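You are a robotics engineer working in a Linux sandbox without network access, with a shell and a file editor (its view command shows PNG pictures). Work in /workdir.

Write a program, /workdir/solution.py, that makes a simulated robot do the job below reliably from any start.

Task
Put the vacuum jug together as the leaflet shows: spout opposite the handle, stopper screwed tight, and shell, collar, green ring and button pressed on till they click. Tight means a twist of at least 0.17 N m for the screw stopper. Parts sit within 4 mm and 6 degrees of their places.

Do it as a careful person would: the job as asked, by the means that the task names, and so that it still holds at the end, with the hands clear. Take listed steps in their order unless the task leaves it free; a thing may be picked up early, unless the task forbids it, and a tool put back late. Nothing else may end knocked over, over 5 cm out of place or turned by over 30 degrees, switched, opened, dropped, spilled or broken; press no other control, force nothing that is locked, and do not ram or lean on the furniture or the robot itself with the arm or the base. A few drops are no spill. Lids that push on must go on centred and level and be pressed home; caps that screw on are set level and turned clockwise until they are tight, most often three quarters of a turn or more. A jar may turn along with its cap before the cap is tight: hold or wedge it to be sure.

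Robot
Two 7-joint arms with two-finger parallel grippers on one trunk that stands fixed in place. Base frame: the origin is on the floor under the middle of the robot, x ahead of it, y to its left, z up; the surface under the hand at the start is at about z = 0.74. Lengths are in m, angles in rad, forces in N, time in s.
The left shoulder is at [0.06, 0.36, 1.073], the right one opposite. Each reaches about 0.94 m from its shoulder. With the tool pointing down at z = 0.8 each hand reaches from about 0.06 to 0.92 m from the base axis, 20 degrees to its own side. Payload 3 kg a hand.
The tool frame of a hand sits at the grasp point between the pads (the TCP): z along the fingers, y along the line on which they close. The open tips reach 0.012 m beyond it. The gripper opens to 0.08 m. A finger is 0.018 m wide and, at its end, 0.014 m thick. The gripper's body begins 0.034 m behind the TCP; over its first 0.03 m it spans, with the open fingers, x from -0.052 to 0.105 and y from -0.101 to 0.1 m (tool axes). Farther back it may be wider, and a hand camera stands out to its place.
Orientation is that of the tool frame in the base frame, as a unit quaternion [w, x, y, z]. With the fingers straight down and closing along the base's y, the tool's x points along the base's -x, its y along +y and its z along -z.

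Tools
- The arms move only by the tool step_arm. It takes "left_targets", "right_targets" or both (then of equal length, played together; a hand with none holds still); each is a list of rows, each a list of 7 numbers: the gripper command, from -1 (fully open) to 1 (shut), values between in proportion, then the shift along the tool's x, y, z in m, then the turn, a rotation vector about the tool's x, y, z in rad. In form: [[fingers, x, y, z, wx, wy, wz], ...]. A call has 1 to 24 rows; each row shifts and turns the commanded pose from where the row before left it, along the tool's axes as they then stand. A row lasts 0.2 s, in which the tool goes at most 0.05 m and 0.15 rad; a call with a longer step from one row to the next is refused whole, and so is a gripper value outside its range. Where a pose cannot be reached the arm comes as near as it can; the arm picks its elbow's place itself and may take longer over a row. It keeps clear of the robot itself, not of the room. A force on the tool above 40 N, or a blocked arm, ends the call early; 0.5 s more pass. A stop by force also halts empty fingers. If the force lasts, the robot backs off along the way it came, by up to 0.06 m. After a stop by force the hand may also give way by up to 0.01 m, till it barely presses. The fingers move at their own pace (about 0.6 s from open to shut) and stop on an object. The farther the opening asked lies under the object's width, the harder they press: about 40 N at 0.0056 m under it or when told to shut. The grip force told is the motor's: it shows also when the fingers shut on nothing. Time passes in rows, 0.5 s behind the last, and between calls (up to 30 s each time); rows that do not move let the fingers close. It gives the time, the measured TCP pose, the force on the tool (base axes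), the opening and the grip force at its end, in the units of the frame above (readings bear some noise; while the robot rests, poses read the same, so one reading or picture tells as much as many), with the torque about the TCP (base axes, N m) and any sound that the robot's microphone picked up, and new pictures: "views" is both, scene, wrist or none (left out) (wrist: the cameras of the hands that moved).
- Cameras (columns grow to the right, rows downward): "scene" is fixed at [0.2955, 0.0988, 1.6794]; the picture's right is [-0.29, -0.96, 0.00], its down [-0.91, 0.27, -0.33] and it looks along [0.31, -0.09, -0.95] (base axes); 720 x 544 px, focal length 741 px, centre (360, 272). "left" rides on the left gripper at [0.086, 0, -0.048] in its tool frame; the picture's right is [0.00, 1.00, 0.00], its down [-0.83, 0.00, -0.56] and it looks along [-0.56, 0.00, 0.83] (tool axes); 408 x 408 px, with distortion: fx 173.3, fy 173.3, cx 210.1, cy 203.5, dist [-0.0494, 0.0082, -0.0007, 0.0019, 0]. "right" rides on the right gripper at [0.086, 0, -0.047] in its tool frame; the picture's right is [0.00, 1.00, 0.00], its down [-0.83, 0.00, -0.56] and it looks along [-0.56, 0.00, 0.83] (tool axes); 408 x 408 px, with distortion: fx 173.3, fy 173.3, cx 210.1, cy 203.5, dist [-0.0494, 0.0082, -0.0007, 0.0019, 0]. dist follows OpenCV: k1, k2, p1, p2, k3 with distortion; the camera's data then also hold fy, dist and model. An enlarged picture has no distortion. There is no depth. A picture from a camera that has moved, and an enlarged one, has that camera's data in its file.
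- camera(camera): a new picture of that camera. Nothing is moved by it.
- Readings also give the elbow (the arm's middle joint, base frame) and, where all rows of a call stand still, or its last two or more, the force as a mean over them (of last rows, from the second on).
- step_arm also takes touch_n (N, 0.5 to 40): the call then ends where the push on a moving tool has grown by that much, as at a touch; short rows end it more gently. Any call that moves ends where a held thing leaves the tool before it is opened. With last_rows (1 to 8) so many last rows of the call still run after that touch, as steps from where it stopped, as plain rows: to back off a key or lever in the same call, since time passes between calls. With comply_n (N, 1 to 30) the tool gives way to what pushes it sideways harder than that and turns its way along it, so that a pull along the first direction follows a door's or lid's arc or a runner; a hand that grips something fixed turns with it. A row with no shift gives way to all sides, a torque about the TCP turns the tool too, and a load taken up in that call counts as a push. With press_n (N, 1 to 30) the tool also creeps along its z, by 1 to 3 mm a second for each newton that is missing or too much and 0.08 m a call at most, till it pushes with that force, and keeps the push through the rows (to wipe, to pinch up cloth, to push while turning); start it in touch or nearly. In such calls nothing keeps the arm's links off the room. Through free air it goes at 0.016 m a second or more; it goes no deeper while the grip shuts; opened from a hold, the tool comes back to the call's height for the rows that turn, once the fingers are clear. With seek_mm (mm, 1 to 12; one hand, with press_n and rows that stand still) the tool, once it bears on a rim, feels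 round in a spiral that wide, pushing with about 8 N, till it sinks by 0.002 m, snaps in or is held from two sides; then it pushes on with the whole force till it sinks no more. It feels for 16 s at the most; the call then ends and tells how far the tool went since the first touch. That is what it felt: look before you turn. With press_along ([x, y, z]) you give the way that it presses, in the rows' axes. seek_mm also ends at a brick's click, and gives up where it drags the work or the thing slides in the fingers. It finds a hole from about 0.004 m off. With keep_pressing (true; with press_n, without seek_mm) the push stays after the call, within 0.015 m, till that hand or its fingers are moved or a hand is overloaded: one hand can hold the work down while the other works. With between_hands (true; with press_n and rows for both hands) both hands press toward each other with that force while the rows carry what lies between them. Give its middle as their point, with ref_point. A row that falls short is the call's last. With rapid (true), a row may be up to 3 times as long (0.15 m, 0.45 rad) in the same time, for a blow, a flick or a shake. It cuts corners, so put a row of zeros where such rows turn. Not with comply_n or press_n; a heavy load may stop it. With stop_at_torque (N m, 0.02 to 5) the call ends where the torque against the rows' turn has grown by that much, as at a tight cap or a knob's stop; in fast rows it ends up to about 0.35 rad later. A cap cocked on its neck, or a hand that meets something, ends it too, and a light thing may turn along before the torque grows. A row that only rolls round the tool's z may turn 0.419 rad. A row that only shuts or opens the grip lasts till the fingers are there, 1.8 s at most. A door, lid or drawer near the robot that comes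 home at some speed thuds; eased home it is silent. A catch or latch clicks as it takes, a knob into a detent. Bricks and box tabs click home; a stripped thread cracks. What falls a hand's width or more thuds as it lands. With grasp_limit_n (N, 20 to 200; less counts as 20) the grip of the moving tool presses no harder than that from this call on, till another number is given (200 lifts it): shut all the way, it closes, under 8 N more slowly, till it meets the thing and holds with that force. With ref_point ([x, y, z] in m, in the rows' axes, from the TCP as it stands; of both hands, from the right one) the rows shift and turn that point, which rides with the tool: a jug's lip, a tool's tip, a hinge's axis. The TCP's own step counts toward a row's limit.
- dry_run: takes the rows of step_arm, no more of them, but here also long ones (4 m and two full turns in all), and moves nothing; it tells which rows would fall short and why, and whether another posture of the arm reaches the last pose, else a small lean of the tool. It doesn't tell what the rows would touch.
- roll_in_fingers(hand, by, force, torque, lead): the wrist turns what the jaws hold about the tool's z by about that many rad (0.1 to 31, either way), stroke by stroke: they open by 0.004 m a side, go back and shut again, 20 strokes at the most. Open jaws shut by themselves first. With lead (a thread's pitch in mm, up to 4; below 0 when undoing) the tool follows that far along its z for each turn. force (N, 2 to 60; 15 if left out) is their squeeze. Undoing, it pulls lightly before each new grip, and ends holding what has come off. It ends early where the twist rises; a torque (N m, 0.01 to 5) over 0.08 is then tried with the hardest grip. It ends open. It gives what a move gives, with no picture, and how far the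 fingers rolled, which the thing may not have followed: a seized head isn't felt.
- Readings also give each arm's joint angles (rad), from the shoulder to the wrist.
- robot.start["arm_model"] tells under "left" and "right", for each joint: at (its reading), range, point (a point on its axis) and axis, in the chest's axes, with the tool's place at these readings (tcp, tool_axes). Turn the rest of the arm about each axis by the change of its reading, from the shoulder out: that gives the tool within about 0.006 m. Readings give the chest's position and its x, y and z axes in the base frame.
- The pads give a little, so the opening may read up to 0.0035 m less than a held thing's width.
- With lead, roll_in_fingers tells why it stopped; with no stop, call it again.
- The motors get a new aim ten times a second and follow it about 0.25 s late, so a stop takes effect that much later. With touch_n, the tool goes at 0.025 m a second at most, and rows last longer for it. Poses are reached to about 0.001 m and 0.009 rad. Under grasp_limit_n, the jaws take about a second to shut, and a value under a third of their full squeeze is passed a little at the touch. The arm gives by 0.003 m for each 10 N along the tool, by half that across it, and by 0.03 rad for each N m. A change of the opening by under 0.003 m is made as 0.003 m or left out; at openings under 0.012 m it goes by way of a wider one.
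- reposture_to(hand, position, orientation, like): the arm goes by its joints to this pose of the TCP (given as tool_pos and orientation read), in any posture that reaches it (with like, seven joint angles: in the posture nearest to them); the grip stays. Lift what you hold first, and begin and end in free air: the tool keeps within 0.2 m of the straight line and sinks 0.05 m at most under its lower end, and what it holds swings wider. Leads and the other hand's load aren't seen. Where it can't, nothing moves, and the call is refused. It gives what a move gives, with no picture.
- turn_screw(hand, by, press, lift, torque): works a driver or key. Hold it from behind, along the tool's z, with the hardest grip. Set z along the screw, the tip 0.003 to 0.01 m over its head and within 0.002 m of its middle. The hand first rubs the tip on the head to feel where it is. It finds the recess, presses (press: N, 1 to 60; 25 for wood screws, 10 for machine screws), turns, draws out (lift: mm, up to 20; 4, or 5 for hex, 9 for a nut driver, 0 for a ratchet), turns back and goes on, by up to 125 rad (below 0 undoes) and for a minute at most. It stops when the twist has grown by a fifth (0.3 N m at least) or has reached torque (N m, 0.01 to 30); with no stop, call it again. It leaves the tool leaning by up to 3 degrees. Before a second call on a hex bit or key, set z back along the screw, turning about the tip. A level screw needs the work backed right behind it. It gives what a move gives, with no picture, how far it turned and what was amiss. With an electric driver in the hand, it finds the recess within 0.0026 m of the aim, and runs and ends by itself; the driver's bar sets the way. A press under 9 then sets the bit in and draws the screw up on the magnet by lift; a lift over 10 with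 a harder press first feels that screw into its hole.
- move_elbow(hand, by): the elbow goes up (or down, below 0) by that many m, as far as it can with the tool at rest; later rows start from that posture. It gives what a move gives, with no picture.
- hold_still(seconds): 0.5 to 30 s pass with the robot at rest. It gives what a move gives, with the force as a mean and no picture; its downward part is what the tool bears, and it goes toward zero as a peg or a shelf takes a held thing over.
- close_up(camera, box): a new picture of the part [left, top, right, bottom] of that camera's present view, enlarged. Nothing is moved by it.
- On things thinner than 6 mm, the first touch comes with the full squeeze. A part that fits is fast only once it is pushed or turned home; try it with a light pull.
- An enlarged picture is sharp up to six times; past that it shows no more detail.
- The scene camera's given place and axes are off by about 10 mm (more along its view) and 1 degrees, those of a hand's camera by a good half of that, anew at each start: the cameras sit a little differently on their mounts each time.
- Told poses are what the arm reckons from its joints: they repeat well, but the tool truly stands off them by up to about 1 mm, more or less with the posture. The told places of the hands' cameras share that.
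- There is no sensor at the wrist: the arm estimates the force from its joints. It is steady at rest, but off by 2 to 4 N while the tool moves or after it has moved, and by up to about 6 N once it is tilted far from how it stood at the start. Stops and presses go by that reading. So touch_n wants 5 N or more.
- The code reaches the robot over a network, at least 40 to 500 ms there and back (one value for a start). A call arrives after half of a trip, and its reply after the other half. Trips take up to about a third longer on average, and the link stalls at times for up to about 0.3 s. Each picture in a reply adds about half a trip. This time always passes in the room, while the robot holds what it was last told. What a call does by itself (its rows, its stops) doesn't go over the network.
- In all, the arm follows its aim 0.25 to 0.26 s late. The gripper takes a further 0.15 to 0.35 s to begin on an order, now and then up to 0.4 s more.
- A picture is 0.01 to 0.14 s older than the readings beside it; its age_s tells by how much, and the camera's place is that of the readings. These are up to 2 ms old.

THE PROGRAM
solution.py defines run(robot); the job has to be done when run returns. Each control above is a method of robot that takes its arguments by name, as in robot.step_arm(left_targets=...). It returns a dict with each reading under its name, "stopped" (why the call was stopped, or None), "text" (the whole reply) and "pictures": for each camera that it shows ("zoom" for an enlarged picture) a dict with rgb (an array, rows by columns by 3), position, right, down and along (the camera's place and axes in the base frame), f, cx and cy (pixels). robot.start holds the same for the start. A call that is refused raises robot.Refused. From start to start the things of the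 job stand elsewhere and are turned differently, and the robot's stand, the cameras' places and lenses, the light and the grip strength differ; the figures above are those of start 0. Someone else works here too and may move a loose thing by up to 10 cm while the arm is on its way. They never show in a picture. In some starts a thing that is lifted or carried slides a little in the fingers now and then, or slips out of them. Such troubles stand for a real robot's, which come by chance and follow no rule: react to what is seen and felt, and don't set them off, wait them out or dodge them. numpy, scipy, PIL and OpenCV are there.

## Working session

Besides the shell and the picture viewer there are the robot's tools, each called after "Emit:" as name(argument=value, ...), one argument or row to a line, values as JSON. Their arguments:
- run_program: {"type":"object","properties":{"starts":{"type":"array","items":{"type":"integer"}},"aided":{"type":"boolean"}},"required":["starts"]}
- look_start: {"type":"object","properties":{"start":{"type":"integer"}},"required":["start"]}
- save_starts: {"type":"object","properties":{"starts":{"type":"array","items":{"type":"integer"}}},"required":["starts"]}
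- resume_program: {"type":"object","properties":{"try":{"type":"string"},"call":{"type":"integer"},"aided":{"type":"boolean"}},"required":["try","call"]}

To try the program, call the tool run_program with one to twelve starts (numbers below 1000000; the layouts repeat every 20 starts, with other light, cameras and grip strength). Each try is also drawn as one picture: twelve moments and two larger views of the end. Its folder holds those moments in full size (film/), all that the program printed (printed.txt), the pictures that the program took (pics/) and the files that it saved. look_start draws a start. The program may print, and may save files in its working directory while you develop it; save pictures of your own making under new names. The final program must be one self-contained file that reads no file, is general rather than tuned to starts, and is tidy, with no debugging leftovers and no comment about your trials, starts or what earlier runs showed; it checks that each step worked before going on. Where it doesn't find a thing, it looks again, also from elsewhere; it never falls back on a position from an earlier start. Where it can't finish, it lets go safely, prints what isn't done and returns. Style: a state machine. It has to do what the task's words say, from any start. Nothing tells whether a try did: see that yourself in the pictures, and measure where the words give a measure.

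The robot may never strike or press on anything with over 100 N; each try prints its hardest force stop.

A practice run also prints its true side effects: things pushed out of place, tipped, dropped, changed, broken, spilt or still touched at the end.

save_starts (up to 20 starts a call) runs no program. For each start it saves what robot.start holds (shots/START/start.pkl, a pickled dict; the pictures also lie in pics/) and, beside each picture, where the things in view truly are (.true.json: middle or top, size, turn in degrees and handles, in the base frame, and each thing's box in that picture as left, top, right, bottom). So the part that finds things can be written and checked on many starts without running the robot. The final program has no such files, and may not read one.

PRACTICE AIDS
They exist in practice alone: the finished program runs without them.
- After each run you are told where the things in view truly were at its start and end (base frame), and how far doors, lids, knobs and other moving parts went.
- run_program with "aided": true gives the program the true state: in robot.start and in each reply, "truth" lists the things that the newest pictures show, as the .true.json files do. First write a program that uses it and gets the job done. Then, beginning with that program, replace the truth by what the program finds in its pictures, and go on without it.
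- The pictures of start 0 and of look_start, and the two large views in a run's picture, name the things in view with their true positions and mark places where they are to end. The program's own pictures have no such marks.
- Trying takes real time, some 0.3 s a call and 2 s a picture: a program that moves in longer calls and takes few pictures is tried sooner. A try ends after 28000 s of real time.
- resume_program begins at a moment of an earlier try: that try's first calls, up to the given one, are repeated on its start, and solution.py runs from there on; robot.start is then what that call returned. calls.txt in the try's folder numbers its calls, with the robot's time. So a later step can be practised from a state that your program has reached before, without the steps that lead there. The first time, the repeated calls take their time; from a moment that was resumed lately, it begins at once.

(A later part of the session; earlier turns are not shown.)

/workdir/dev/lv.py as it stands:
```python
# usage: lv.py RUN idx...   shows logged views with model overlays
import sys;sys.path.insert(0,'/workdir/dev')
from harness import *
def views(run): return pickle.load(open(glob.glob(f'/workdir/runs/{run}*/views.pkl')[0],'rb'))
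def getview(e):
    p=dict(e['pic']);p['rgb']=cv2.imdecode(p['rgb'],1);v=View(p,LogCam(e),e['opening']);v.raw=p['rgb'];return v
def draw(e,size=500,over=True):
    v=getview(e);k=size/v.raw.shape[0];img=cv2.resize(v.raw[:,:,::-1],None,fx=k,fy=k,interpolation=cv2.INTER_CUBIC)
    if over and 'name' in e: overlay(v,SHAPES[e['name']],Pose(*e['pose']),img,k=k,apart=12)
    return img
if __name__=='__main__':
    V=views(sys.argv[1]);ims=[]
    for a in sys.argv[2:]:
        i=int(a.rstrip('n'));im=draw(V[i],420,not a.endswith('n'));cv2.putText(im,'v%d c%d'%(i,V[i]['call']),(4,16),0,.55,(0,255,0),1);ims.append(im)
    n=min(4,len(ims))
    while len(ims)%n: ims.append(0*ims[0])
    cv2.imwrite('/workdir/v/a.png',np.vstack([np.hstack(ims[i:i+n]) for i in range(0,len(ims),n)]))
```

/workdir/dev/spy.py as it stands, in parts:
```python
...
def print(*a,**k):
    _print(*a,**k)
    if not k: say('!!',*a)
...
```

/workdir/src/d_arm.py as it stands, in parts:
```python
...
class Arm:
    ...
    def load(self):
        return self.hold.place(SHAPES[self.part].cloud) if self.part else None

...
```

```bash
cd /workdir && grep -n "" runs/068_start147/log.txt | sed -n 20,50p | cut -c1-200; echo; grep -n -B12 -A22 "sleeve: the shell does not" runs/068_start141/log.txt | cut -c1-200 | head -70; echo; grep -n "" runs/068_start142/log.txt | sed -n 18,85p | cut -c1-200
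```

```text
20:   hold [-0.  0. -0.] [0. 0. 0.] w40.8 q 0.47 v33
21:   lined [-0.   0.2  1.1] [ 8.1 -2.7]
22:      # 93 touch z24.2 F1.5 w40.8
23:   descend 12.2 short 2.2 F5.8
24:release c94 t224
25:   letgo calls 2 w50.8 of 43.2
26:inspect c96 t228
27:   measure cushion [ 0.1  0.1 -2.9] z5.1 tilt 0.003 q 0.88 0.87 0.60 0.86 0.46 v35
28:choose c100 t232
29:approach c100 t232 liner left fits gap 30 lean 0.00
30:   measure liner None q 0.06 0.06 0.06 v36
31:!! approach: the liner is no longer where it was
32:recover c106 t248
33:survey c109 t254
34:locate c131 t295
35:    foot[544 -80] cush[544 -80] seal[ 634 -288] ring[ 527 -420] butt[ 346 -234] shel[466  93]/ line[ 268 -232]/ coll[425 -66] stop[ 427 -264] bask[ 728 -160]
36:choose c131 t295
37:!! choose: there is no room to get at the liner
38:recover c131 t295
39:survey c133 t328
40:locate c154 t366
41:    foot[544 -80] cush[544 -80] seal[ 633 -286] ring[ 526 -419] butt[ 346 -233] shel[466  93]/ line[722  38] coll[424 -66] stop[ 426 -264] bask[ 728 -160]
42:choose c154 t366
43:approach c154 t366 liner left fits gap 30 lean 0.00
44:   measure liner [-3.3 -0.3  0.2] z0.2 tilt 0.000 q 0.78 0.78 0.76 0.78 0.86 v54
45:   descend 35.1 short -0.6 F1.1
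46:   hold [-0.   0.1  0.3] [ 0.  0. -0.] w43.7 q 0.83 v55
47:carry c164 t412
48:aim c165 t412 liner left fits gap 30 lean 0.00
49:   measure foot [-0.1  1.3 -0. ] z-0.0 tilt 0.000 q 0.76 0.76 0.76 0.76 0.82 v57
50:insert c170 t421

97-   descend 20.0 short 8.7 F1.1
98-   letgo calls 2 w69.7 of 52.0
99-choose c246 t471
100-approach c246 t471 shell left fits gap 30 lean 0.00
101-   measure shell [0.5 0.5 0.1] z0.1 tilt 0.000 q 0.94 0.94 0.89 0.94 0.90 v77
102-   descend 35.2 short 0.5 F0.9
103-   hold [-0.   0.3 -0.4] [ 2.4 -1.  -0. ] w51.5 q 0.86 0.96 0.97 v79
104-carry c257 t484
105-aim c258 t484 shell left fits gap 30 lean 0.00
106-   measure liner [-1.3  1.  -0.4] z20.6 tilt 0.000 q 0.96 0.96 v80
107-sleeve c260 t490
108-   hold [-0. -0.  0.] [-0. -0.  0.] w51.5 q 0.80 0.28 0.29 v82
109:!! sleeve: the shell does not sit right in the fingers
110-recover c263 t492
111-carry c264 t494
112-aim c265 t494 shell left fits gap 30 lean 0.00
113-   measure liner [-0.1 -0.1  0.3] z21.3 tilt 0.000 q 0.95 0.95 v83
114-sleeve c267 t497
115-   hold [-0. -0.  0.] [-0. -0.  0.] w51.5 q 0.80 0.35 0.32 v85
116:!! sleeve: the shell does not sit right in the fingers
117-recover c270 t499
118-carry c271 t502
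119-aim c272 t502 shell left fits gap 30 lean 0.00
120-   measure liner [0. 0. 0.] z21.0 tilt 0.000 q 0.95 0.95 v86
121-sleeve c274 t504
122-   hold [ 0.2  0.2 -0. ] [-35.5  32.    0.1] w51.5 q 0.80 0.29 0.35 v88
123-   descend 130.0 short 0.1 F-1.5
124-   hold [-0.2 -1.5 -0.3] [ 25.9 -31.9   0.2] w51.5 q 0.27 0.67 0.87 v90
125-insert c282 t516
126-   hold [-0.   1.1  0.3] [ 7.2 -0.3 -0. ] w51.5 q 0.56 0.83 0.96 v92
127-   hold [-0.   0.2 -0. ] [ 1.4 -0.  -0. ] w51.5 q 0.83 0.96 0.96 v94
128-   lined [ 0.9  0.3 -0.5] [-5.  -3.7]
129-      # 289 touch z185.0 F-1.3 w51.5
130-   descend 20.6 short 2.2 F3.1
131-press c290 t527
132-      # 297 ['heard: snap'] z182.7 F17.8 w51.5
133-   push 8 dz -1.9 1 F8.8
134-   letgo calls 2 w58.4 of 52.0
135-inspect c300 t538
136-   measure shell [-0.7  1.8 -2.4] z16.6 tilt 0.024 q 0.79 0.79 0.62 0.58 0.84 v96
137-   yaw shell -55.4 d4.6 q 0.62 v97
138-choose c305 t542

18:   letgo calls 2 w20.0 of 13.2
19:choose c90 t179
20:approach c90 t179 button left aside[ 0.38 -0.09] gap 13 lean 0.20
21:   measure button [-0.1  1.4  0.5] z0.5 tilt 0.000 q 0.97 0.97 0.63 0.97 0.78 v31
22:      # 99 touch z34.3 F1.2 w40.0
23:      # 100 touch z34.0 F2.1 w40.0
24:   descend 35.0 short 9.8 F2.1
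25:!! approach: something is in the way over the button
26:recover c100 t196
27:survey c103 t201
28:   UNWIND left [0.49 0.23 1.23] [ 0.27 -0.37  0.03  2.06 -0.02  1.41  0.7 ]
29:   UNWIND left [0.44 0.6  1.23] [-0.54 -0.35 -0.01  2.03 -0.    1.45 -0.05]
30:   UNWIND right [ 0.5  -0.26  1.23] [ 0.22 -0.38  0.01  2.07  0.01  1.4  -0.18]
31:locate c133 t251
32:    foot[513  69] seal[580 -62] ring[ 426 -202] butt[614 -70]/ cush[588 190] shel[354 254]/ line[638 283] coll[522 -86] stop[378  37] bask[ 630 -144]
33:choose c133 t251
34:examine c133 t251
35:   stance button tilt 0.00 q 0.72 [613.6 -69.7 750.8] yaw -0 v42
36:choose c141 t294
37:approach c141 t294 collar right aside[ 0.38 -0.09] gap 19 lean 0.00
38:   measure collar [ 0.7  0.7 -0.9] z-0.9 tilt 0.000 q 0.66 0.66 0.58 0.58 0.70 v44
39:   yaw collar 124.9 d-1.1 q 0.96 v45
40:   descend 34.7 short 0.4 F0.3
41:   hold [-0.  -0.6 -0.3] [1.8 1.1 5.4] w58.7 q 0.77 0.87 v46
42:carry c153 t315
43:set_aside c154 t315 collar right aside[ 0.38 -0.09] gap 30 lean 0.01
44:   hold [-0.  0. -0.] [-1.  -0.5  1.2] w58.7 q 0.77 0.80 v47
45:      # 159 touch z36.7 F-1.2 w58.7
46:      # 160 touch z36.7 F-0.6 w58.7
47:   descend 19.5 short 7.2 F-0.6
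48:   letgo calls 2 w66.7 of 60.0
49:choose c162 t329
50:approach c162 t329 seal right aside[ 0.52 -0.13] gap 9 lean 0.00
51:   measure seal None q 0.31 0.30 0.30 v48
52:!! approach: the seal is no longer where it was
53:recover c166 t335
54:survey c169 t340
55:   UNWIND right [ 0.5  -0.26  1.23] [ 0.22 -0.37  0.02  2.06 -0.02  1.41  0.64]
56:   UNWIND right [ 0.44 -0.6   1.23] [-0.53 -0.34 -0.01  2.03 -0.01  1.46 -0.04]
57:locate c196 t383
58:    foot[474 -14] seal[579 -62] ring[ 425 -202] butt[614 -72]/ cush[588 191] shel[353 255]/ line[638 283] coll[381 -88] stop[378  37] bask[ 630 -144]
59:choose c196 t383
60:examine c196 t383
61:   stance seal tilt 0.42 q 0.80 [581.4 -61.1 753.2] yaw -179 v59
62:choose c206 t432
63:examine c206 t432
64:   stance button tilt 0.00 q 0.73 [613.5 -69.8 750.8] yaw -0 v62
65:choose c213 t445
66:approach c213 t445 seal right aside[0.64 0.07] gap 13 lean 0.20
67:   measure seal [-0.2 -0.2  0.9] z7.7 tilt 0.417 q 0.91 0.91 0.56 0.89 0.86 v64
68:   descend 35.0 short -1.0 F0.1
69:   hold [0. 0. 0.] [0. 0. 0.] w12.0 q 0.19 0.26 v65
70:!! pick: the seal does not sit right in the fingers
71:recover c224 t464
72:carry c226 t468
73:set_aside c227 t468 seal right aside[0.64 0.07] gap 16 lean 0.19
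74:   hold [-0.  -1.5 -3.4] [-15.5  -9.5   0. ] w12.0 q 0.27 0.31 v66
75:      # 231 touch z19.1 F0.8 w12.0
76:      # 232 touch z19.1 F-0.2 w11.9
77:   descend 21.1 short 13.5 F-0.2
78:   letgo calls 2 w30.9 of 13.2
79:choose c234 t482
80:examine c234 t482
81:   UNWIND right [ 0.44 -0.6   1.23] [-0.53 -0.35 -0.02  2.03 -0.    1.45 -0.05]
82:   stance seal tilt 0.00 q 0.93 [642.9  78.7 747. ] yaw 0 v69
83:choose c248 t508
84:approach c248 t508 stopper right aside[ 0.46 -0.35] gap 16 lean 0.00
85:   measure stopper [1.4 0.4 0.5] z0.5 tilt 0.000 q 0.97 0.97 0.78 0.97 0.72 v71
```

```bash
cd /workdir && grep -n "" runs/068_start142/log.txt | sed -n 5,19p | cut -c1-200; python3 dev/lv.py 068_start142 26 27 28 29 30 31 40 42
```

```text
5:locate c70 t117
6:    foot[513  69] seal[648   8] ring[ 426 -201] butt[602 -65] cush[588 190] shel[353 254]/ line[638 283] coll[521 -86] stop[378  37] bask[ 630 -144]
7:choose c70 t117
8:approach c70 t117 seal left aside[0.8  0.27] gap 17 lean 0.00
9:   measure seal [0.  1.3 0. ] z0.0 tilt 0.000 q 0.97 0.97 0.84 0.97 0.91 v27
10:   descend 34.3 short 0.1 F0.6
11:   hold [ 0.  -0.7 -0.3] [ 2.9 -0.7  0. ] w12.0 q 0.89 v28
12:carry c81 t164
13:set_aside c82 t164 seal left aside[0.8  0.27] gap 21 lean 0.01
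14:   hold [0.  0.  0.1] [-0.8  0.6 -0. ] w12.0 q 0.87 v29
15:      # 87 touch z18.6 F0.9 w12.0
16:      # 88 touch z18.6 F1.0 w12.0
17:   descend 20.3 short 8.3 F1.0
18:   letgo calls 2 w20.0 of 13.2
19:choose c90 t179
```

View /workdir/v/a.png

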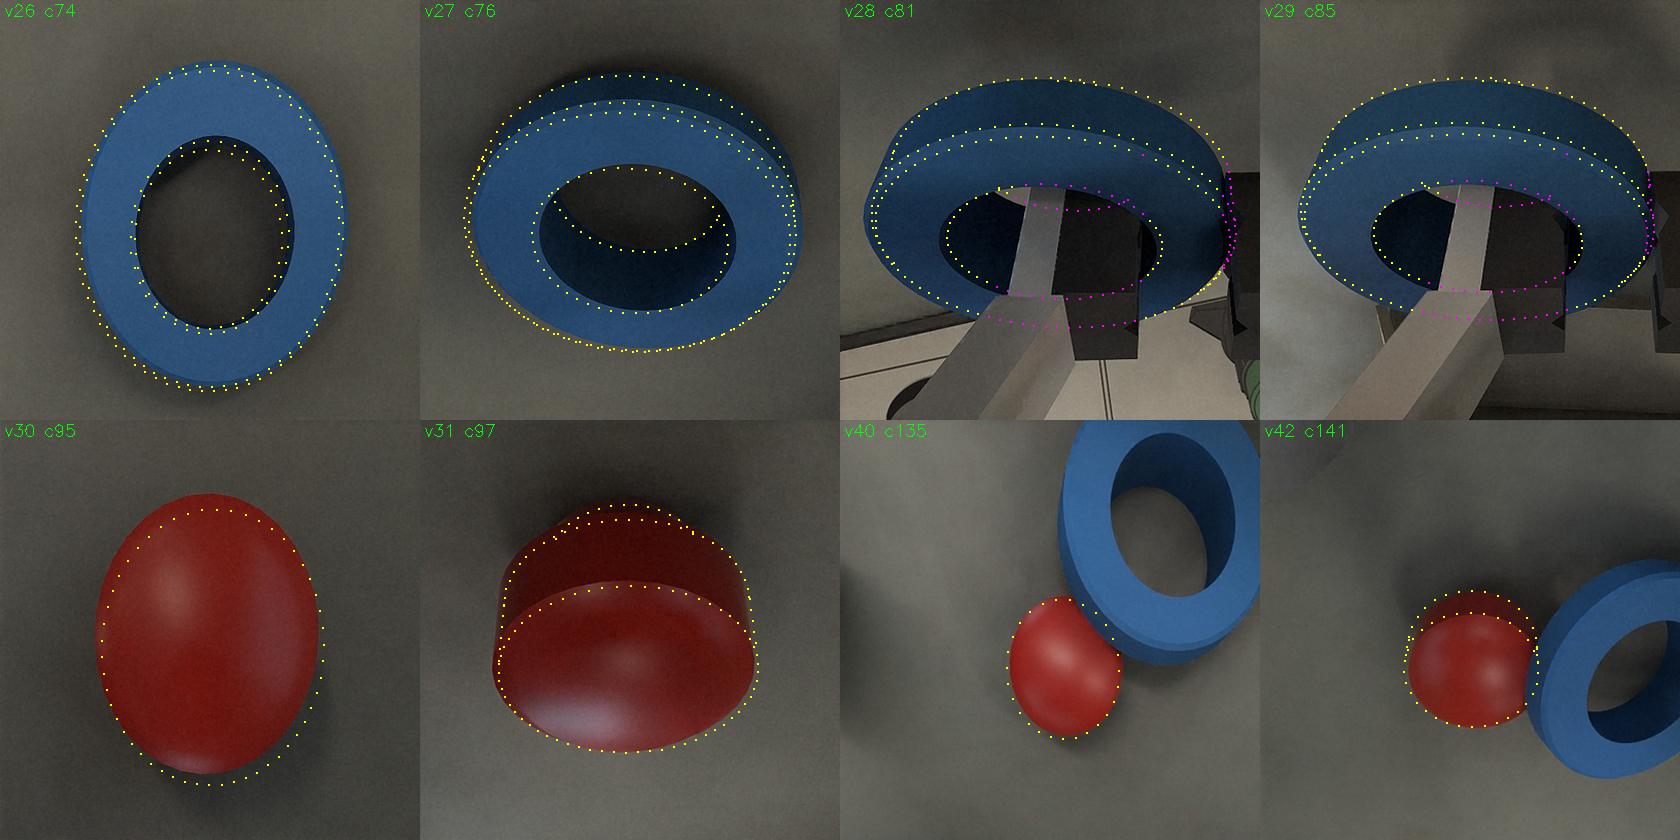

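```bash
cd /workdir && ls runs/068_start142/film; python3 - <<'E'
import pickle, numpy as np
from scipy.spatial.transform import Rotation as R
J=pickle.load(open('runs/068_start142/joints.pkl','rb'))
for j in J:
    if 82<=j[0]<=104:
        w,x,y,z=j[3]; M=R.from_quat([x,y,z,w]).as_matrix()
        print(j[0],j[1],np.round(j[2],4),'axis',np.round(M[:,2],3),'y',np.round(M[:,1],2))
E
sed -n 84,100p runs/068_start142/calls.txt; cat src/c_view.py | sed -n 1,75p
```

```text
00_0s.png
01_44s.png
02_70s.png
03_117s.png
04_199s.png
05_248s.png
06_377s.png
07_490s.png
08_674s.png
09_921s.png
10_1022s.png
11_1183s.png
83 left [0.821  0.2749 0.9372] axis [ 0.007 -0.001 -1.   ] y [1.   0.01 0.01]
84 left [0.8205 0.2727 0.7891] axis [-0.003  0.    -1.   ] y [ 1.   -0.01 -0.  ]
86 left [0.8218 0.2734 0.7706] axis [ 0.008  0.003 -1.   ] y [ 1.   -0.    0.01]
87 left [0.8222 0.2733 0.7586] axis [ 0.007  0.004 -1.   ] y [ 1.   -0.    0.01]
88 left [0.8222 0.2733 0.7586] axis [ 0.007  0.004 -1.   ] y [ 1.   -0.    0.01]
89 left [0.8222 0.2732 0.7586] axis [ 0.007  0.004 -1.   ] y [ 1.   -0.    0.01]
90 left [0.8221 0.2728 0.8031] axis [ 0.008  0.003 -1.   ] y [ 1.   -0.    0.01]
92 left [ 0.5721 -0.146   0.9833] axis [-0.002  0.003 -1.   ] y [ 0.94 -0.34 -0.  ]
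93 left [ 0.5726 -0.1453  0.9834] axis [-0.002  0.003 -1.   ] y [ 0.94 -0.34 -0.  ]
94 left [ 0.5731 -0.1465  0.8327] axis [-0.    -0.003 -1.   ] y [ 0.94 -0.34  0.  ]
96 left [ 0.6031 -0.0636  0.8097] axis [-0.064 -0.183 -0.981] y [ 0.94 -0.35  0.  ]
98 left [ 0.6032 -0.0626  0.7992] axis [-0.071 -0.183 -0.98 ] y [ 0.94 -0.34 -0.  ]
99 left [ 0.6039 -0.063   0.7743] axis [-0.071 -0.183 -0.98 ] y [ 0.94 -0.34 -0.  ]
100 left [ 0.6037 -0.0629  0.774 ] axis [-0.066 -0.187 -0.98 ] y [ 0.94 -0.34  0.  ]
101 left [ 0.6025 -0.0622  0.7739] axis [-0.064 -0.186 -0.98 ] y [ 0.94 -0.34  0.  ]
102 left [ 0.6025 -0.0622  0.7734] axis [-0.071 -0.189 -0.979] y [ 0.94 -0.34 -0.  ]
103 left [ 0.6023 -0.0622  0.8732] axis [-0.073 -0.19  -0.979] y [ 0.94 -0.34 -0.  ]
104 left [0.3595 0.2694 1.1003] axis [ 0.05   0.016 -0.999] y [-0.39  0.92 -0.  ]
84 170.1 s step_arm
85 170.3 s close_up
86 171.9 s step_arm
87 175.1 s step_arm
88 176.6 s step_arm
89 177.9 s step_arm
90 179.4 s step_arm
91 180.7 s dry_run
92 185.3 s step_arm
93 186.3 s move_elbow
94 188.1 s step_arm
95 188.3 s close_up
96 190.7 s step_arm
97 190.9 s close_up
98 192.3 s step_arm
99 194.5 s step_arm
100 196.2 s step_arm

# ---------------------------------------------------------------- pictures

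def box_corners(xs, ys, zs):
    return np.array(list(itertools.product(xs, ys, zs)))


class View:
    """A picture of a hand camera. Its pose follows the camera's calibration."""
    BINS = 8

    def __init__(self, picture, camera, opening):
        self.camera = camera
        axes = np.column_stack([picture["right"], picture["down"], picture["along"]])
        self.told = Pose(picture["position"], Rotation.from_matrix(axes).as_matrix())
        self.f = picture["f"]
        self.centre = np.array([picture["cx"], picture["cy"]])
        self.dist = np.array(picture.get("dist", np.zeros(5)))
        self.tone = cv2.GaussianBlur(np.sqrt(picture["rgb"].astype(np.float32) + 6), (0, 0), 0.8)
        self.faint = 0.06 + 2.0 * float(np.percentile(np.linalg.norm(self.slopes()[0], axis=2), 40))
        self.maps = {}
        self.clear = np.ones(self.tone.shape[:2], np.uint8)
        self.clear[[0, 1, -2, -1], :] = self.clear[:, [0, 1, -2, -1]] = 0
        self.hide_gripper(opening)

    @property
    def pose(self):
        return self.told @ self.camera.fix

    @property
    def tool(self):
        return self.told @ self.camera.mount.inverse()

    def slopes(self):
        return cv2.Sobel(self.tone, -1, 1, 0) / 8, cv2.Sobel(self.tone, -1, 0, 1) / 8

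    def project(self, points, pose=None):
        v = (pose or self.pose).local(points)
        xy = v[..., :2] / np.maximum(v[..., 2:], 1e-3)
        if self.dist.any():
            k1, k2, p1, p2, _ = self.dist
            x, y = xy[..., 0], xy[..., 1]
            r2 = np.minimum(x * x + y * y, 4.0)
            gain = 1 + r2 * (k1 + k2 * r2) + 2 * (p1 * y + p2 * x)
            xy = np.stack([x * gain + p2 * r2, y * gain + p1 * r2], -1)
        return xy * self.f + self.centre

    def on_plane(self, pixels, z):
        """Where the rays through these pixels meet the level plane at height z."""
        xy = (np.asarray(pixels, float).reshape(-1, 1, 2) - self.centre) / self.f
        xy = cv2.undistortPoints(xy, np.eye(3), self.dist)[:, 0]
        pose = self.pose
        rays = np.c_[xy, np.ones(len(xy))] @ pose.R.T
        return pose.p + rays * ((z - pose.p[2]) / np.minimum(rays[:, 2:], -1e-3))

    def pixel_size(self, point):
        return max(self.pose.local(point)[2], 0.01) / self.f

    def index(self, pixels):
        """Row and column of each pixel; what lies outside falls on the masked border."""
        rows, cols = self.clear.shape
        return (np.clip(pixels[..., 1] + 0.5, 0, rows - 1).astype(np.int32),
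                np.clip(pixels[..., 0] + 0.5, 0, cols - 1).astype(np.int32))

    def hide(self, points):
        """Leaves out of all matching what the convex body with these points covers."""
        pixels = np.clip(self.project(points), -4000, 4000).astype(np.int32)
        hull = cv2.convexHull(pixels)
        cv2.fillConvexPoly(self.clear, hull, 0)
        cv2.polylines(self.clear, [hull], True, 0, 5)

    def hide_gripper(self, opening):
        tool, half = self.tool, opening / 2
        for side in (-1, 1):
            tip = box_corners([-0.0095, 0.0095], [half, half + 0.016], [-0.008, 0.0125])
```

View /workdir/runs/068_start142/film.png

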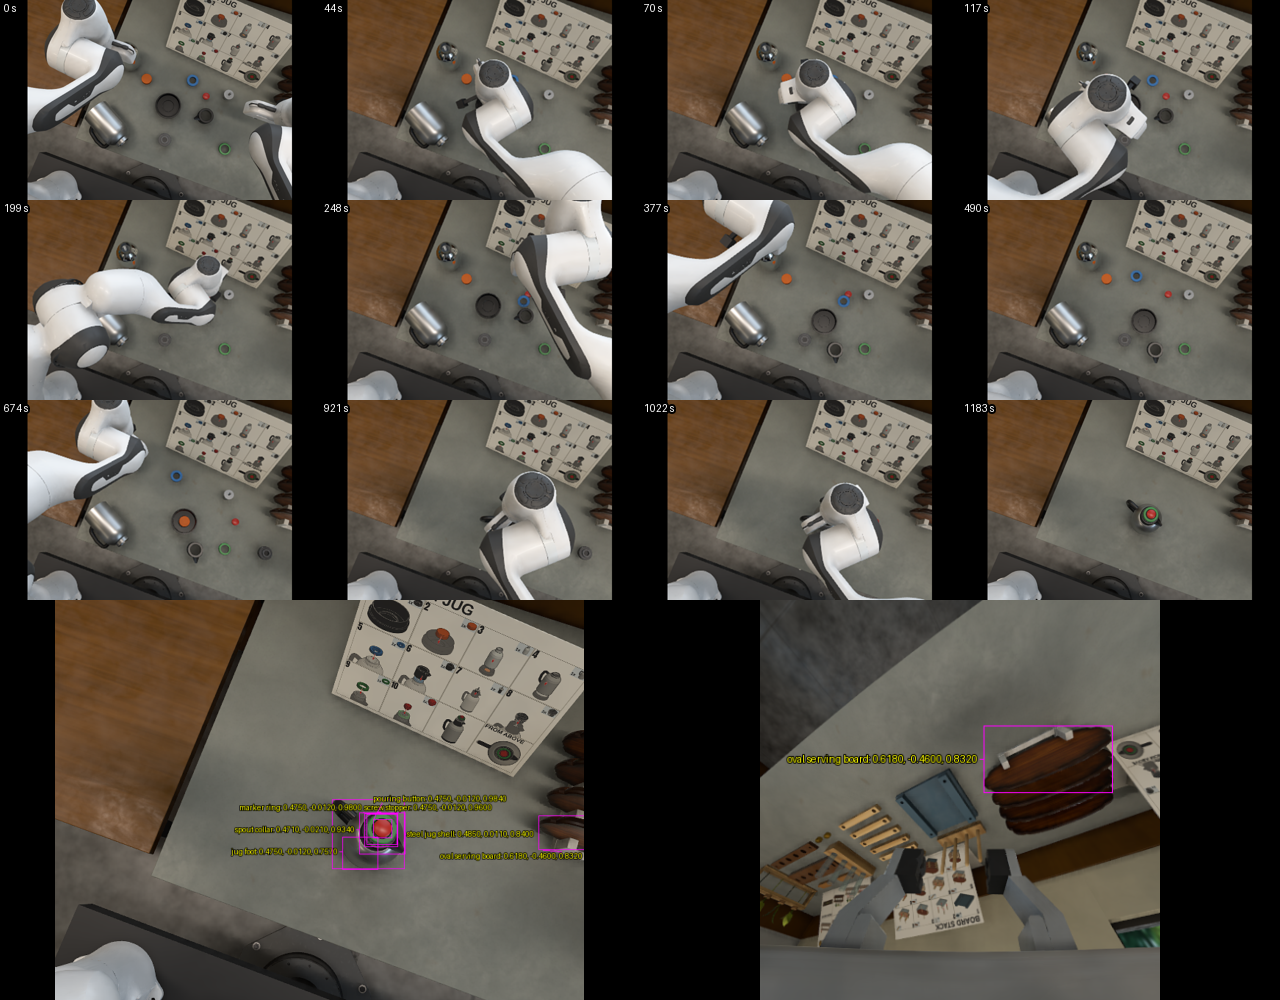

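```bash
cd /workdir && cat dev/load.py; cat > solution.py <<'E'
import cv2, numpy as np
def run(robot):
    g=lambda w:1-2*w/0.08
    pics=[]
    def shot():
        o=robot.close_up(camera='left',box=[110,170,310,370]);pics.append(cv2.resize(o['pictures']['zoom']['rgb'][:,:,::-1],(500,500)))
    shot()
    o=robot.step_arm(left_targets=[[g(.0202),0,0,0,0,0,0]]);print(o['left_grip_width'],o['left_force']);shot()
    o=robot.step_arm(left_targets=[[g(.0202),0,0,-.015,0,0,0]]*3+[[g(.0202),0,0,0,0,0,0]]);print(o['left_grip_width'],o['left_force']);shot()
    cv2.imwrite('seal.png',np.hstack(pics))
E
```

```text
# ---------------------------------------------------------------- dev loader
def load_job(r,path):
    d=pickle.load(open(path,'rb'));P=lambda x:Pose(*x)
    st=r.start
    if not st.get('pictures') or set(st['pictures'])<{'left','right'} or 'left' not in st['pictures'] or 'right' not in st['pictures']:
        pics={k:r.camera(camera=k)['pictures'][k] for k in('left','right')}
        o=r.hold_still(seconds=.5);o['pictures']=pics;r.start=o
    j=Job(r);w=j.world
    w.parts={k:P(p) for k,p in d['parts'].items()};w.fitted=d['fitted'];w.fixtures=d['fixtures']
    w.table=TableMap.__new__(TableMap);w.table.__dict__.update(d['table']);w.table.cells=cells(TableMap.AREA,TableMap.CELL)
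    for a,(fix,mount,f,bias,part,hold) in zip(j.arms,d['arms']):
        a.camera.fix,a.camera.mount,a.camera.calibrated,a.fingers,a.bias,a.part,a.hold=P(fix),P(mount),True,f,bias,part,P(hold);a.read(r.start);a.width=STEPS[part].width if part else 0.
    j.arm=j.arms[d['arm']];m=d['move']
    j.move=m and Move({True:FIT,False:ASIDE}.get(m[4],m[4]),m[0],j.arms[m[1]],P(m[2]),m[3] and P(m[3]),m[5]);j.unchecked=d['unchecked']
    for k,v in d.get('extra',{}).items(): setattr(j,k,v)
    for a,h in zip(j.arms,d.get('heard',[])): a.heard=h
    return j
```

Emit:
resume_program(
  try="068_start142",
  call=88,
)

```text
start 142: the program ran to its end; ended at 181 s after 5 calls; force stops 0; side effects: vj seal is still touched; picture: runs/069_start142/film.png
truly, at the start (base frame, m): jug foot middle [0.514, 0.07, 0.757], turned -94.0 degrees; liner cushion middle [0.59, 0.192, 0.748], turned -89.0 degrees; mirrored flask liner middle [0.639, 0.284, 0.822], turned 173.0 degrees; neck seal middle [0.649, 0.009, 0.747], turned 31.0 degrees; tea leaf basket middle [0.63, -0.142, 0.781], turned -138.0 degrees; steel jug shell middle [0.335, 0.266, 0.781], turned -28.0 degrees; spout collar middle [0.516, -0.076, 0.763], turned 125.0 degrees; screw stopper middle [0.378, 0.038, 0.762], turned -166.0 degrees; marker ring middle [0.426, -0.2, 0.745], turned 109.0 degrees; pouring button middle [0.603, -0.064, 0.751], turned -112.0 degrees; oval serving board middle [0.618, -0.46, 0.832], turned -90.0 degrees; oval serving board middle [0.676, -0.46, 0.832], turned -90.0 degrees; oval serving board middle [0.734, -0.46, 0.832], turned -90.0 degrees; board holder middle [0.704, -0.46, 0.777], turned -90.0 degrees; oval serving board middle [0.792, -0.46, 0.832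], turned -90.0 degrees; jug leaflet middle [0.826, -0.054, 0.873], turned -96.0 degrees
truly, at the end (base frame, m): jug foot middle [0.514, 0.07, 0.757], turned -94.0 degrees; liner cushion middle [0.59, 0.192, 0.748], turned -89.0 degrees; mirrored flask liner middle [0.639, 0.284, 0.822], turned 173.0 degrees; neck seal middle [0.8, 0.273, 0.792], turned -30.0 degrees; tea leaf basket middle [0.63, -0.142, 0.781], turned -138.0 degrees; steel jug shell middle [0.335, 0.266, 0.781], turned -28.0 degrees; spout collar middle [0.516, -0.076, 0.763], turned 125.0 degrees; screw stopper middle [0.378, 0.038, 0.762], turned -166.0 degrees; marker ring middle [0.426, -0.2, 0.745], turned 109.0 degrees; pouring button middle [0.603, -0.064, 0.751], turned -112.0 degrees; jug leaflet middle [0.826, -0.054, 0.873], turned -96.0 degrees; oval serving board middle [0.618, -0.46, 0.832], turned -90.0 degrees
0.02 [-1.1, -0.3, 0.9]
0.02 [-0.4, 0.5, 0.3]
```

View /workdir/runs/069_start142/seal.png

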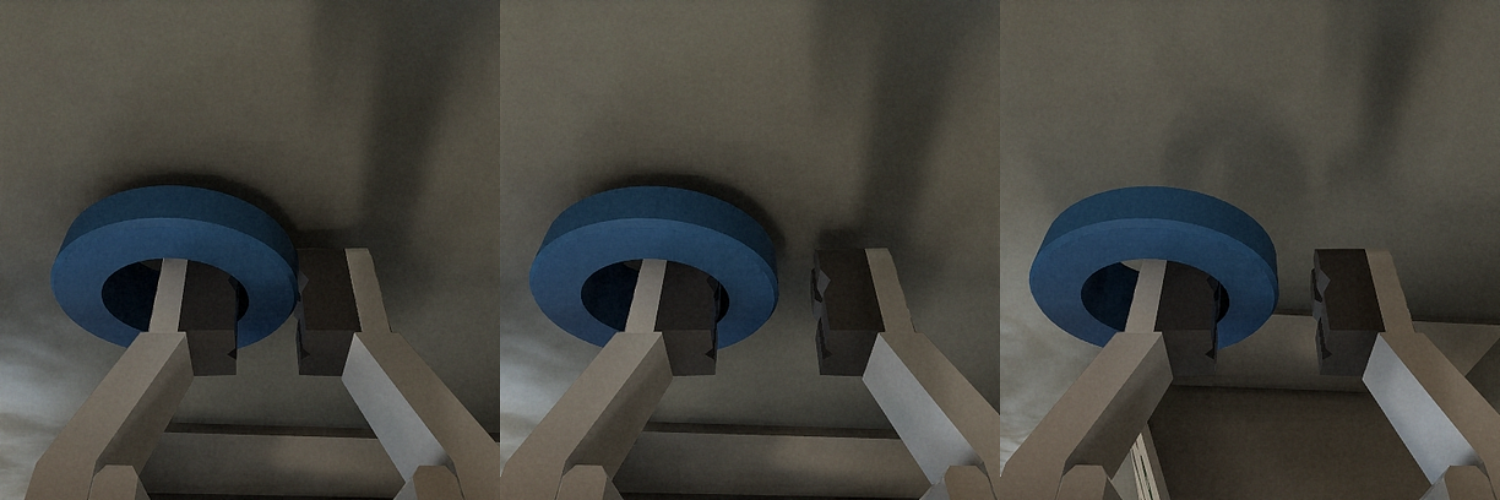

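```bash
cd /workdir && cat > solution.py <<'E'
import cv2, numpy as np
def run(robot):
    g=lambda w:1-2*w/0.08
    pics=[]
    def shot():
        o=robot.close_up(camera='left',box=[110,170,310,370]);pics.append(cv2.resize(o['pictures']['zoom']['rgb'][:,:,::-1],(500,500)))
    o=robot.step_arm(left_targets=[[g(.0202),0,0,0,0,0,0]]);print(o['left_grip_width'],o['left_force']);shot()
    o=robot.step_arm(left_targets=[[g(.0202),0,0,.003,0,0,0]]+[[g(.0202),0,0,0,0,0,0]]);print(o['left_tool_pos'],o['left_force']);shot()
    o=robot.step_arm(left_targets=[[g(.0202),0,0,-.015,0,0,0]]*3+[[g(.0202),0,0,0,0,0,0]]);print(o['left_grip_width'],o['left_force']);shot()
    cv2.imwrite('seal.png',np.hstack(pics))
E
```

```text
(no output)
```

Emit:
resume_program(
  try="068_start142",
  call=88,
)

```text
start 142: the program ran to its end; ended at 182 s after 6 calls; force stops 0; side effects: vj seal is still touched; picture: runs/070_start142/film.png
truly, at the start (base frame, m): jug foot middle [0.514, 0.07, 0.757], turned -94.0 degrees; liner cushion middle [0.59, 0.192, 0.748], turned -89.0 degrees; mirrored flask liner middle [0.639, 0.284, 0.822], turned 173.0 degrees; neck seal middle [0.649, 0.009, 0.747], turned 31.0 degrees; tea leaf basket middle [0.63, -0.142, 0.781], turned -138.0 degrees; steel jug shell middle [0.335, 0.266, 0.781], turned -28.0 degrees; spout collar middle [0.516, -0.076, 0.763], turned 125.0 degrees; screw stopper middle [0.378, 0.038, 0.762], turned -166.0 degrees; marker ring middle [0.426, -0.2, 0.745], turned 109.0 degrees; pouring button middle [0.603, -0.064, 0.751], turned -112.0 degrees; oval serving board middle [0.618, -0.46, 0.832], turned -90.0 degrees; oval serving board middle [0.676, -0.46, 0.832], turned -90.0 degrees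; oval serving board middle [0.734, -0.46, 0.832], turned -90.0 degrees; board holder middle [0.704, -0.46, 0.777], turned -90.0 degrees; oval serving board middle [0.792, -0.46, 0.832], turned -90.0 degrees; jug leaflet middle [0.826, -0.054, 0.873], turned -96.0 degrees
truly, at the end (base frame, m): jug foot middle [0.514, 0.07, 0.757], turned -94.0 degrees; liner cushion middle [0.59, 0.192, 0.748], turned -89.0 degrees; mirrored flask liner middle [0.639, 0.284, 0.822], turned 173.0 degrees; neck seal middle [0.8, 0.273, 0.789], turned -30.0 degrees; tea leaf basket middle [0.63, -0.142, 0.781], turned -138.0 degrees; steel jug shell middle [0.335, 0.266, 0.781], turned -28.0 degrees; spout collar middle [0.516, -0.076, 0.763], turned 125.0 degrees; screw stopper middle [0.378, 0.038, 0.762], turned -166.0 degrees; marker ring middle [0.426, -0.2, 0.745], turned 109.0 degrees; pouring button middle [0.603, -0.064, 0.751], turned -112.0 degrees; jug leaflet middle [0.826, -0.054, 0.873], turned -96.0 degrees; oval serving board middle [0.618, -0.46, 0.832], turned -90.0 degrees
0.02 [-0.9, -0.1, 0.9]
[0.8226, 0.2732, 0.7586] [-3.0, 0.1, 5.7]
0.02 [-0.1, 0.8, 0.5]
```

View /workdir/runs/070_start142/seal.png

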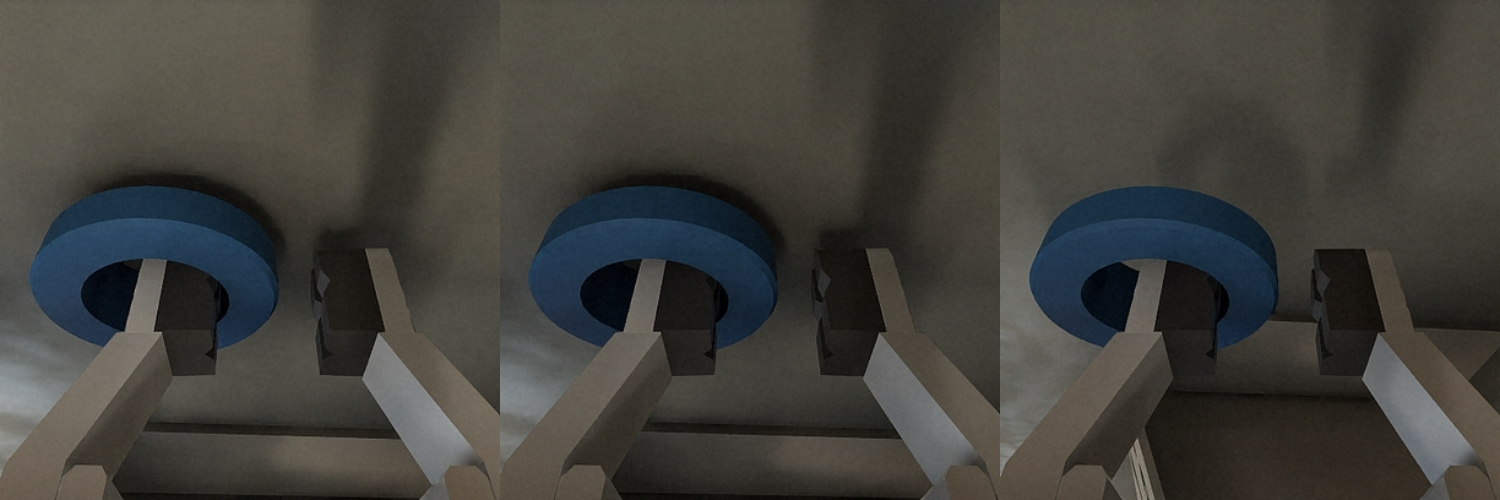

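```bash
cd /workdir && cat > solution.py <<'E'
import cv2, numpy as np
def run(robot):
    g=lambda w:1-2*w/0.08
    pics=[]
    def shot():
        o=robot.close_up(camera='left',box=[110,170,310,370]);pics.append(cv2.resize(o['pictures']['zoom']['rgb'][:,:,::-1],(450,450)))
    o=robot.step_arm(left_targets=[[g(0),0,0,.002,0,0,0]]*2+[[g(0),0,0,0,0,0,0]]);print(o['left_tool_pos'],o['left_force']);shot()
    o=robot.step_arm(left_targets=[[g(.0202),0,0,0,0,0,0]]);print(o['left_tool_pos'],o['left_grip_width'],o['left_force']);shot()
    o=robot.step_arm(left_targets=[[g(.0202),0,0,-.015,0,0,0]]*3+[[g(.0202),0,0,0,0,0,0]]);print(o['left_grip_width'],o['left_force']);shot()
    cv2.imwrite('seal.png',np.hstack(pics))
E
```

```text
(no output)
```

Emit:
resume_program(
  try="068_start142",
  call=88,
)

```text
start 142: the program ran to its end; ended at 183 s after 6 calls; force stops 0; side effects: vj seal is still touched; picture: runs/071_start142/film.png
truly, at the start (base frame, m): jug foot middle [0.514, 0.07, 0.757], turned -94.0 degrees; liner cushion middle [0.59, 0.192, 0.748], turned -89.0 degrees; mirrored flask liner middle [0.639, 0.284, 0.822], turned 173.0 degrees; neck seal middle [0.649, 0.009, 0.747], turned 31.0 degrees; tea leaf basket middle [0.63, -0.142, 0.781], turned -138.0 degrees; steel jug shell middle [0.335, 0.266, 0.781], turned -28.0 degrees; spout collar middle [0.516, -0.076, 0.763], turned 125.0 degrees; screw stopper middle [0.378, 0.038, 0.762], turned -166.0 degrees; marker ring middle [0.426, -0.2, 0.745], turned 109.0 degrees; pouring button middle [0.603, -0.064, 0.751], turned -112.0 degrees; oval serving board middle [0.618, -0.46, 0.832], turned -90.0 degrees; oval serving board middle [0.676, -0.46, 0.832], turned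 -90.0 degrees; oval serving board middle [0.734, -0.46, 0.832], turned -90.0 degrees; board holder middle [0.704, -0.46, 0.777], turned -90.0 degrees; oval serving board middle [0.792, -0.46, 0.832], turned -90.0 degrees; jug leaflet middle [0.826, -0.054, 0.873], turned -96.0 degrees
truly, at the end (base frame, m): jug foot middle [0.514, 0.07, 0.757], turned -94.0 degrees; liner cushion middle [0.59, 0.192, 0.748], turned -89.0 degrees; mirrored flask liner middle [0.639, 0.284, 0.822], turned 173.0 degrees; neck seal middle [0.8, 0.273, 0.788], turned -30.0 degrees; tea leaf basket middle [0.63, -0.142, 0.781], turned -138.0 degrees; steel jug shell middle [0.335, 0.266, 0.781], turned -28.0 degrees; spout collar middle [0.516, -0.076, 0.763], turned 125.0 degrees; screw stopper middle [0.378, 0.038, 0.762], turned -166.0 degrees; marker ring middle [0.426, -0.2, 0.745], turned 109.0 degrees; pouring button middle [0.603, -0.064, 0.751], turned -112.0 degrees; jug leaflet middle [0.826, -0.054, 0.873], turned -96.0 degrees; oval serving board middle [0.618, -0.46, 0.832], turned -90.0 degrees
[0.8224, 0.2732, 0.7585] [-4.0, 0.3, 7.9]
[0.8224, 0.2732, 0.7586] 0.02 [-0.8, -0.4, 1.1]
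0.02 [0.1, 1.1, 0.2]
```

View /workdir/runs/071_start142/seal.png

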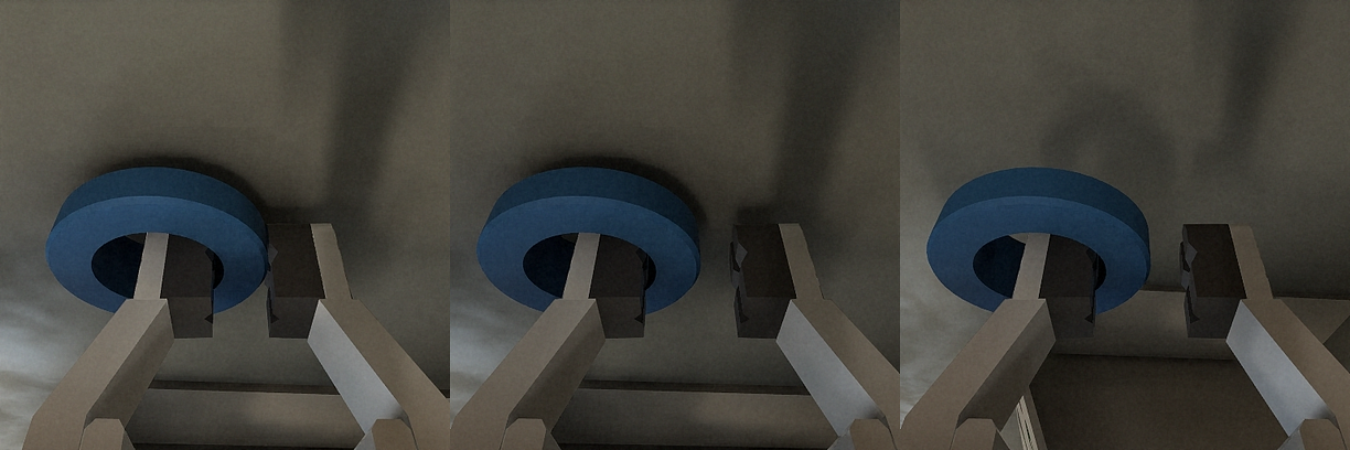

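```bash
cd /workdir && cat > solution.py <<'E'
import cv2, numpy as np
def run(robot):
    g=lambda w:1-2*w/0.08
    pics=[];G=g(.0202)
    def shot():
        o=robot.close_up(camera='left',box=[110,170,310,370]);pics.append(cv2.resize(o['pictures']['zoom']['rgb'][:,:,::-1],(400,400)))
    def go(rows):
        o=robot.step_arm(left_targets=[[G,*r] for r in rows]);print(o['left_tool_pos'],o['left_force']);shot()
    go([[0]*6])
    for i in range(3): go([[0,0,.0015,0,0,0]]*2+[[0]*6])
    go([[0,-.001,0,0,0,0]]*3+[[0]*6])
    go([[0,.001,0,0,0,0]]*3+[[0]*6])
    go([[0,0,0,0,0,.1]]*3+[[0]*6])
    go([[0,0,-.015,0,0,0]]*3+[[0]*6])
    cv2.imwrite('seal.png',np.vstack([np.hstack(pics[:4]),np.hstack(pics[4:])]))
E
```

```text
(no output)
```

Emit:
resume_program(
  try="068_start142",
  call=88,
)

```text
start 142: the program ran to its end; ended at 191 s after 16 calls; force stops 0; side effects: none; picture: runs/072_start142/film.png
truly, at the start (base frame, m): jug foot middle [0.514, 0.07, 0.757], turned -94.0 degrees; liner cushion middle [0.59, 0.192, 0.748], turned -89.0 degrees; mirrored flask liner middle [0.639, 0.284, 0.822], turned 173.0 degrees; neck seal middle [0.649, 0.009, 0.747], turned 31.0 degrees; tea leaf basket middle [0.63, -0.142, 0.781], turned -138.0 degrees; steel jug shell middle [0.335, 0.266, 0.781], turned -28.0 degrees; spout collar middle [0.516, -0.076, 0.763], turned 125.0 degrees; screw stopper middle [0.378, 0.038, 0.762], turned -166.0 degrees; marker ring middle [0.426, -0.2, 0.745], turned 109.0 degrees; pouring button middle [0.603, -0.064, 0.751], turned -112.0 degrees; oval serving board middle [0.618, -0.46, 0.832], turned -90.0 degrees; oval serving board middle [0.676, -0.46, 0.832], turned -90.0 degrees; oval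 serving board middle [0.734, -0.46, 0.832], turned -90.0 degrees; board holder middle [0.704, -0.46, 0.777], turned -90.0 degrees; oval serving board middle [0.792, -0.46, 0.832], turned -90.0 degrees; jug leaflet middle [0.826, -0.054, 0.873], turned -96.0 degrees
truly, at the end (base frame, m): jug foot middle [0.514, 0.07, 0.757], turned -94.0 degrees; liner cushion middle [0.59, 0.192, 0.748], turned -89.0 degrees; mirrored flask liner middle [0.639, 0.284, 0.822], turned 173.0 degrees; neck seal middle [0.803, 0.278, 0.747], turned -46.0 degrees; tea leaf basket middle [0.63, -0.142, 0.781], turned -138.0 degrees; steel jug shell middle [0.335, 0.266, 0.781], turned -28.0 degrees; spout collar middle [0.516, -0.076, 0.763], turned 125.0 degrees; screw stopper middle [0.378, 0.038, 0.762], turned -166.0 degrees; marker ring middle [0.426, -0.2, 0.745], turned 109.0 degrees; pouring button middle [0.603, -0.064, 0.751], turned -112.0 degrees; jug leaflet middle [0.826, -0.054, 0.873], turned -96.0 degrees; oval serving board middle [0.618, -0.46, 0.832], turned -90.0 degrees
[0.8223, 0.2732, 0.7586] [-0.9, -0.1, 0.9]
[0.8226, 0.2732, 0.7586] [-3.0, 0.2, 6.1]
[0.8228, 0.2732, 0.7586] [-3.6, 1.0, 10.5]
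[0.823, 0.2732, 0.7586] [-5.3, 1.2, 15.5]
[0.8223, 0.2731, 0.7588] [0.8, 0.7, 13.5]
[0.8231, 0.273, 0.7585] [-4.9, 1.6, 14.8]
[0.8238, 0.2708, 0.7583] [-1.2, -2.3, 14.5]
[0.8219, 0.2716, 0.7976] [0.1, 0.3, -0.3]
```

View /workdir/runs/072_start142/seal.png

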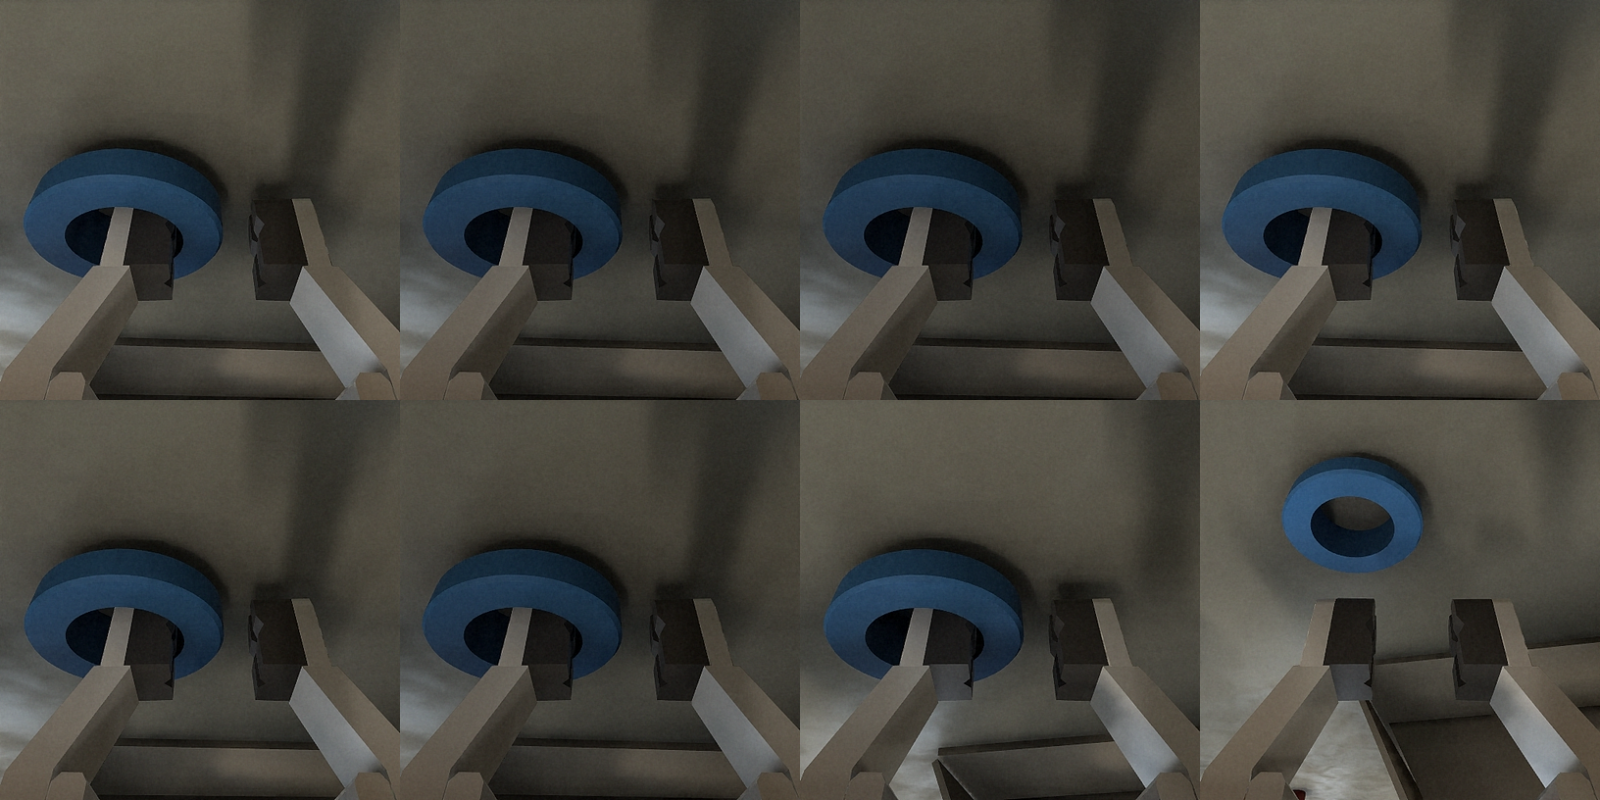

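```bash
cd /workdir && cat > solution.py <<'E'
import cv2, numpy as np
def run(robot):
    g=lambda w:1-2*w/0.08
    G=g(.0202)
    def go(rows,**k):
        o=robot.step_arm(left_targets=[[G,*r] for r in rows],**k);print(o['left_tool_pos'],o['left_force'])
    go([[0]*6])
    go([[0,0,.003,0,0,0]]*3+[[0,0,0,0,0,.1]]*3+[[0,0,0,0,0,-.1]]*3)
    go([[0,0,-.015,0,0,0]]*3+[[0]*6])
E
```

```text
(no output)
```

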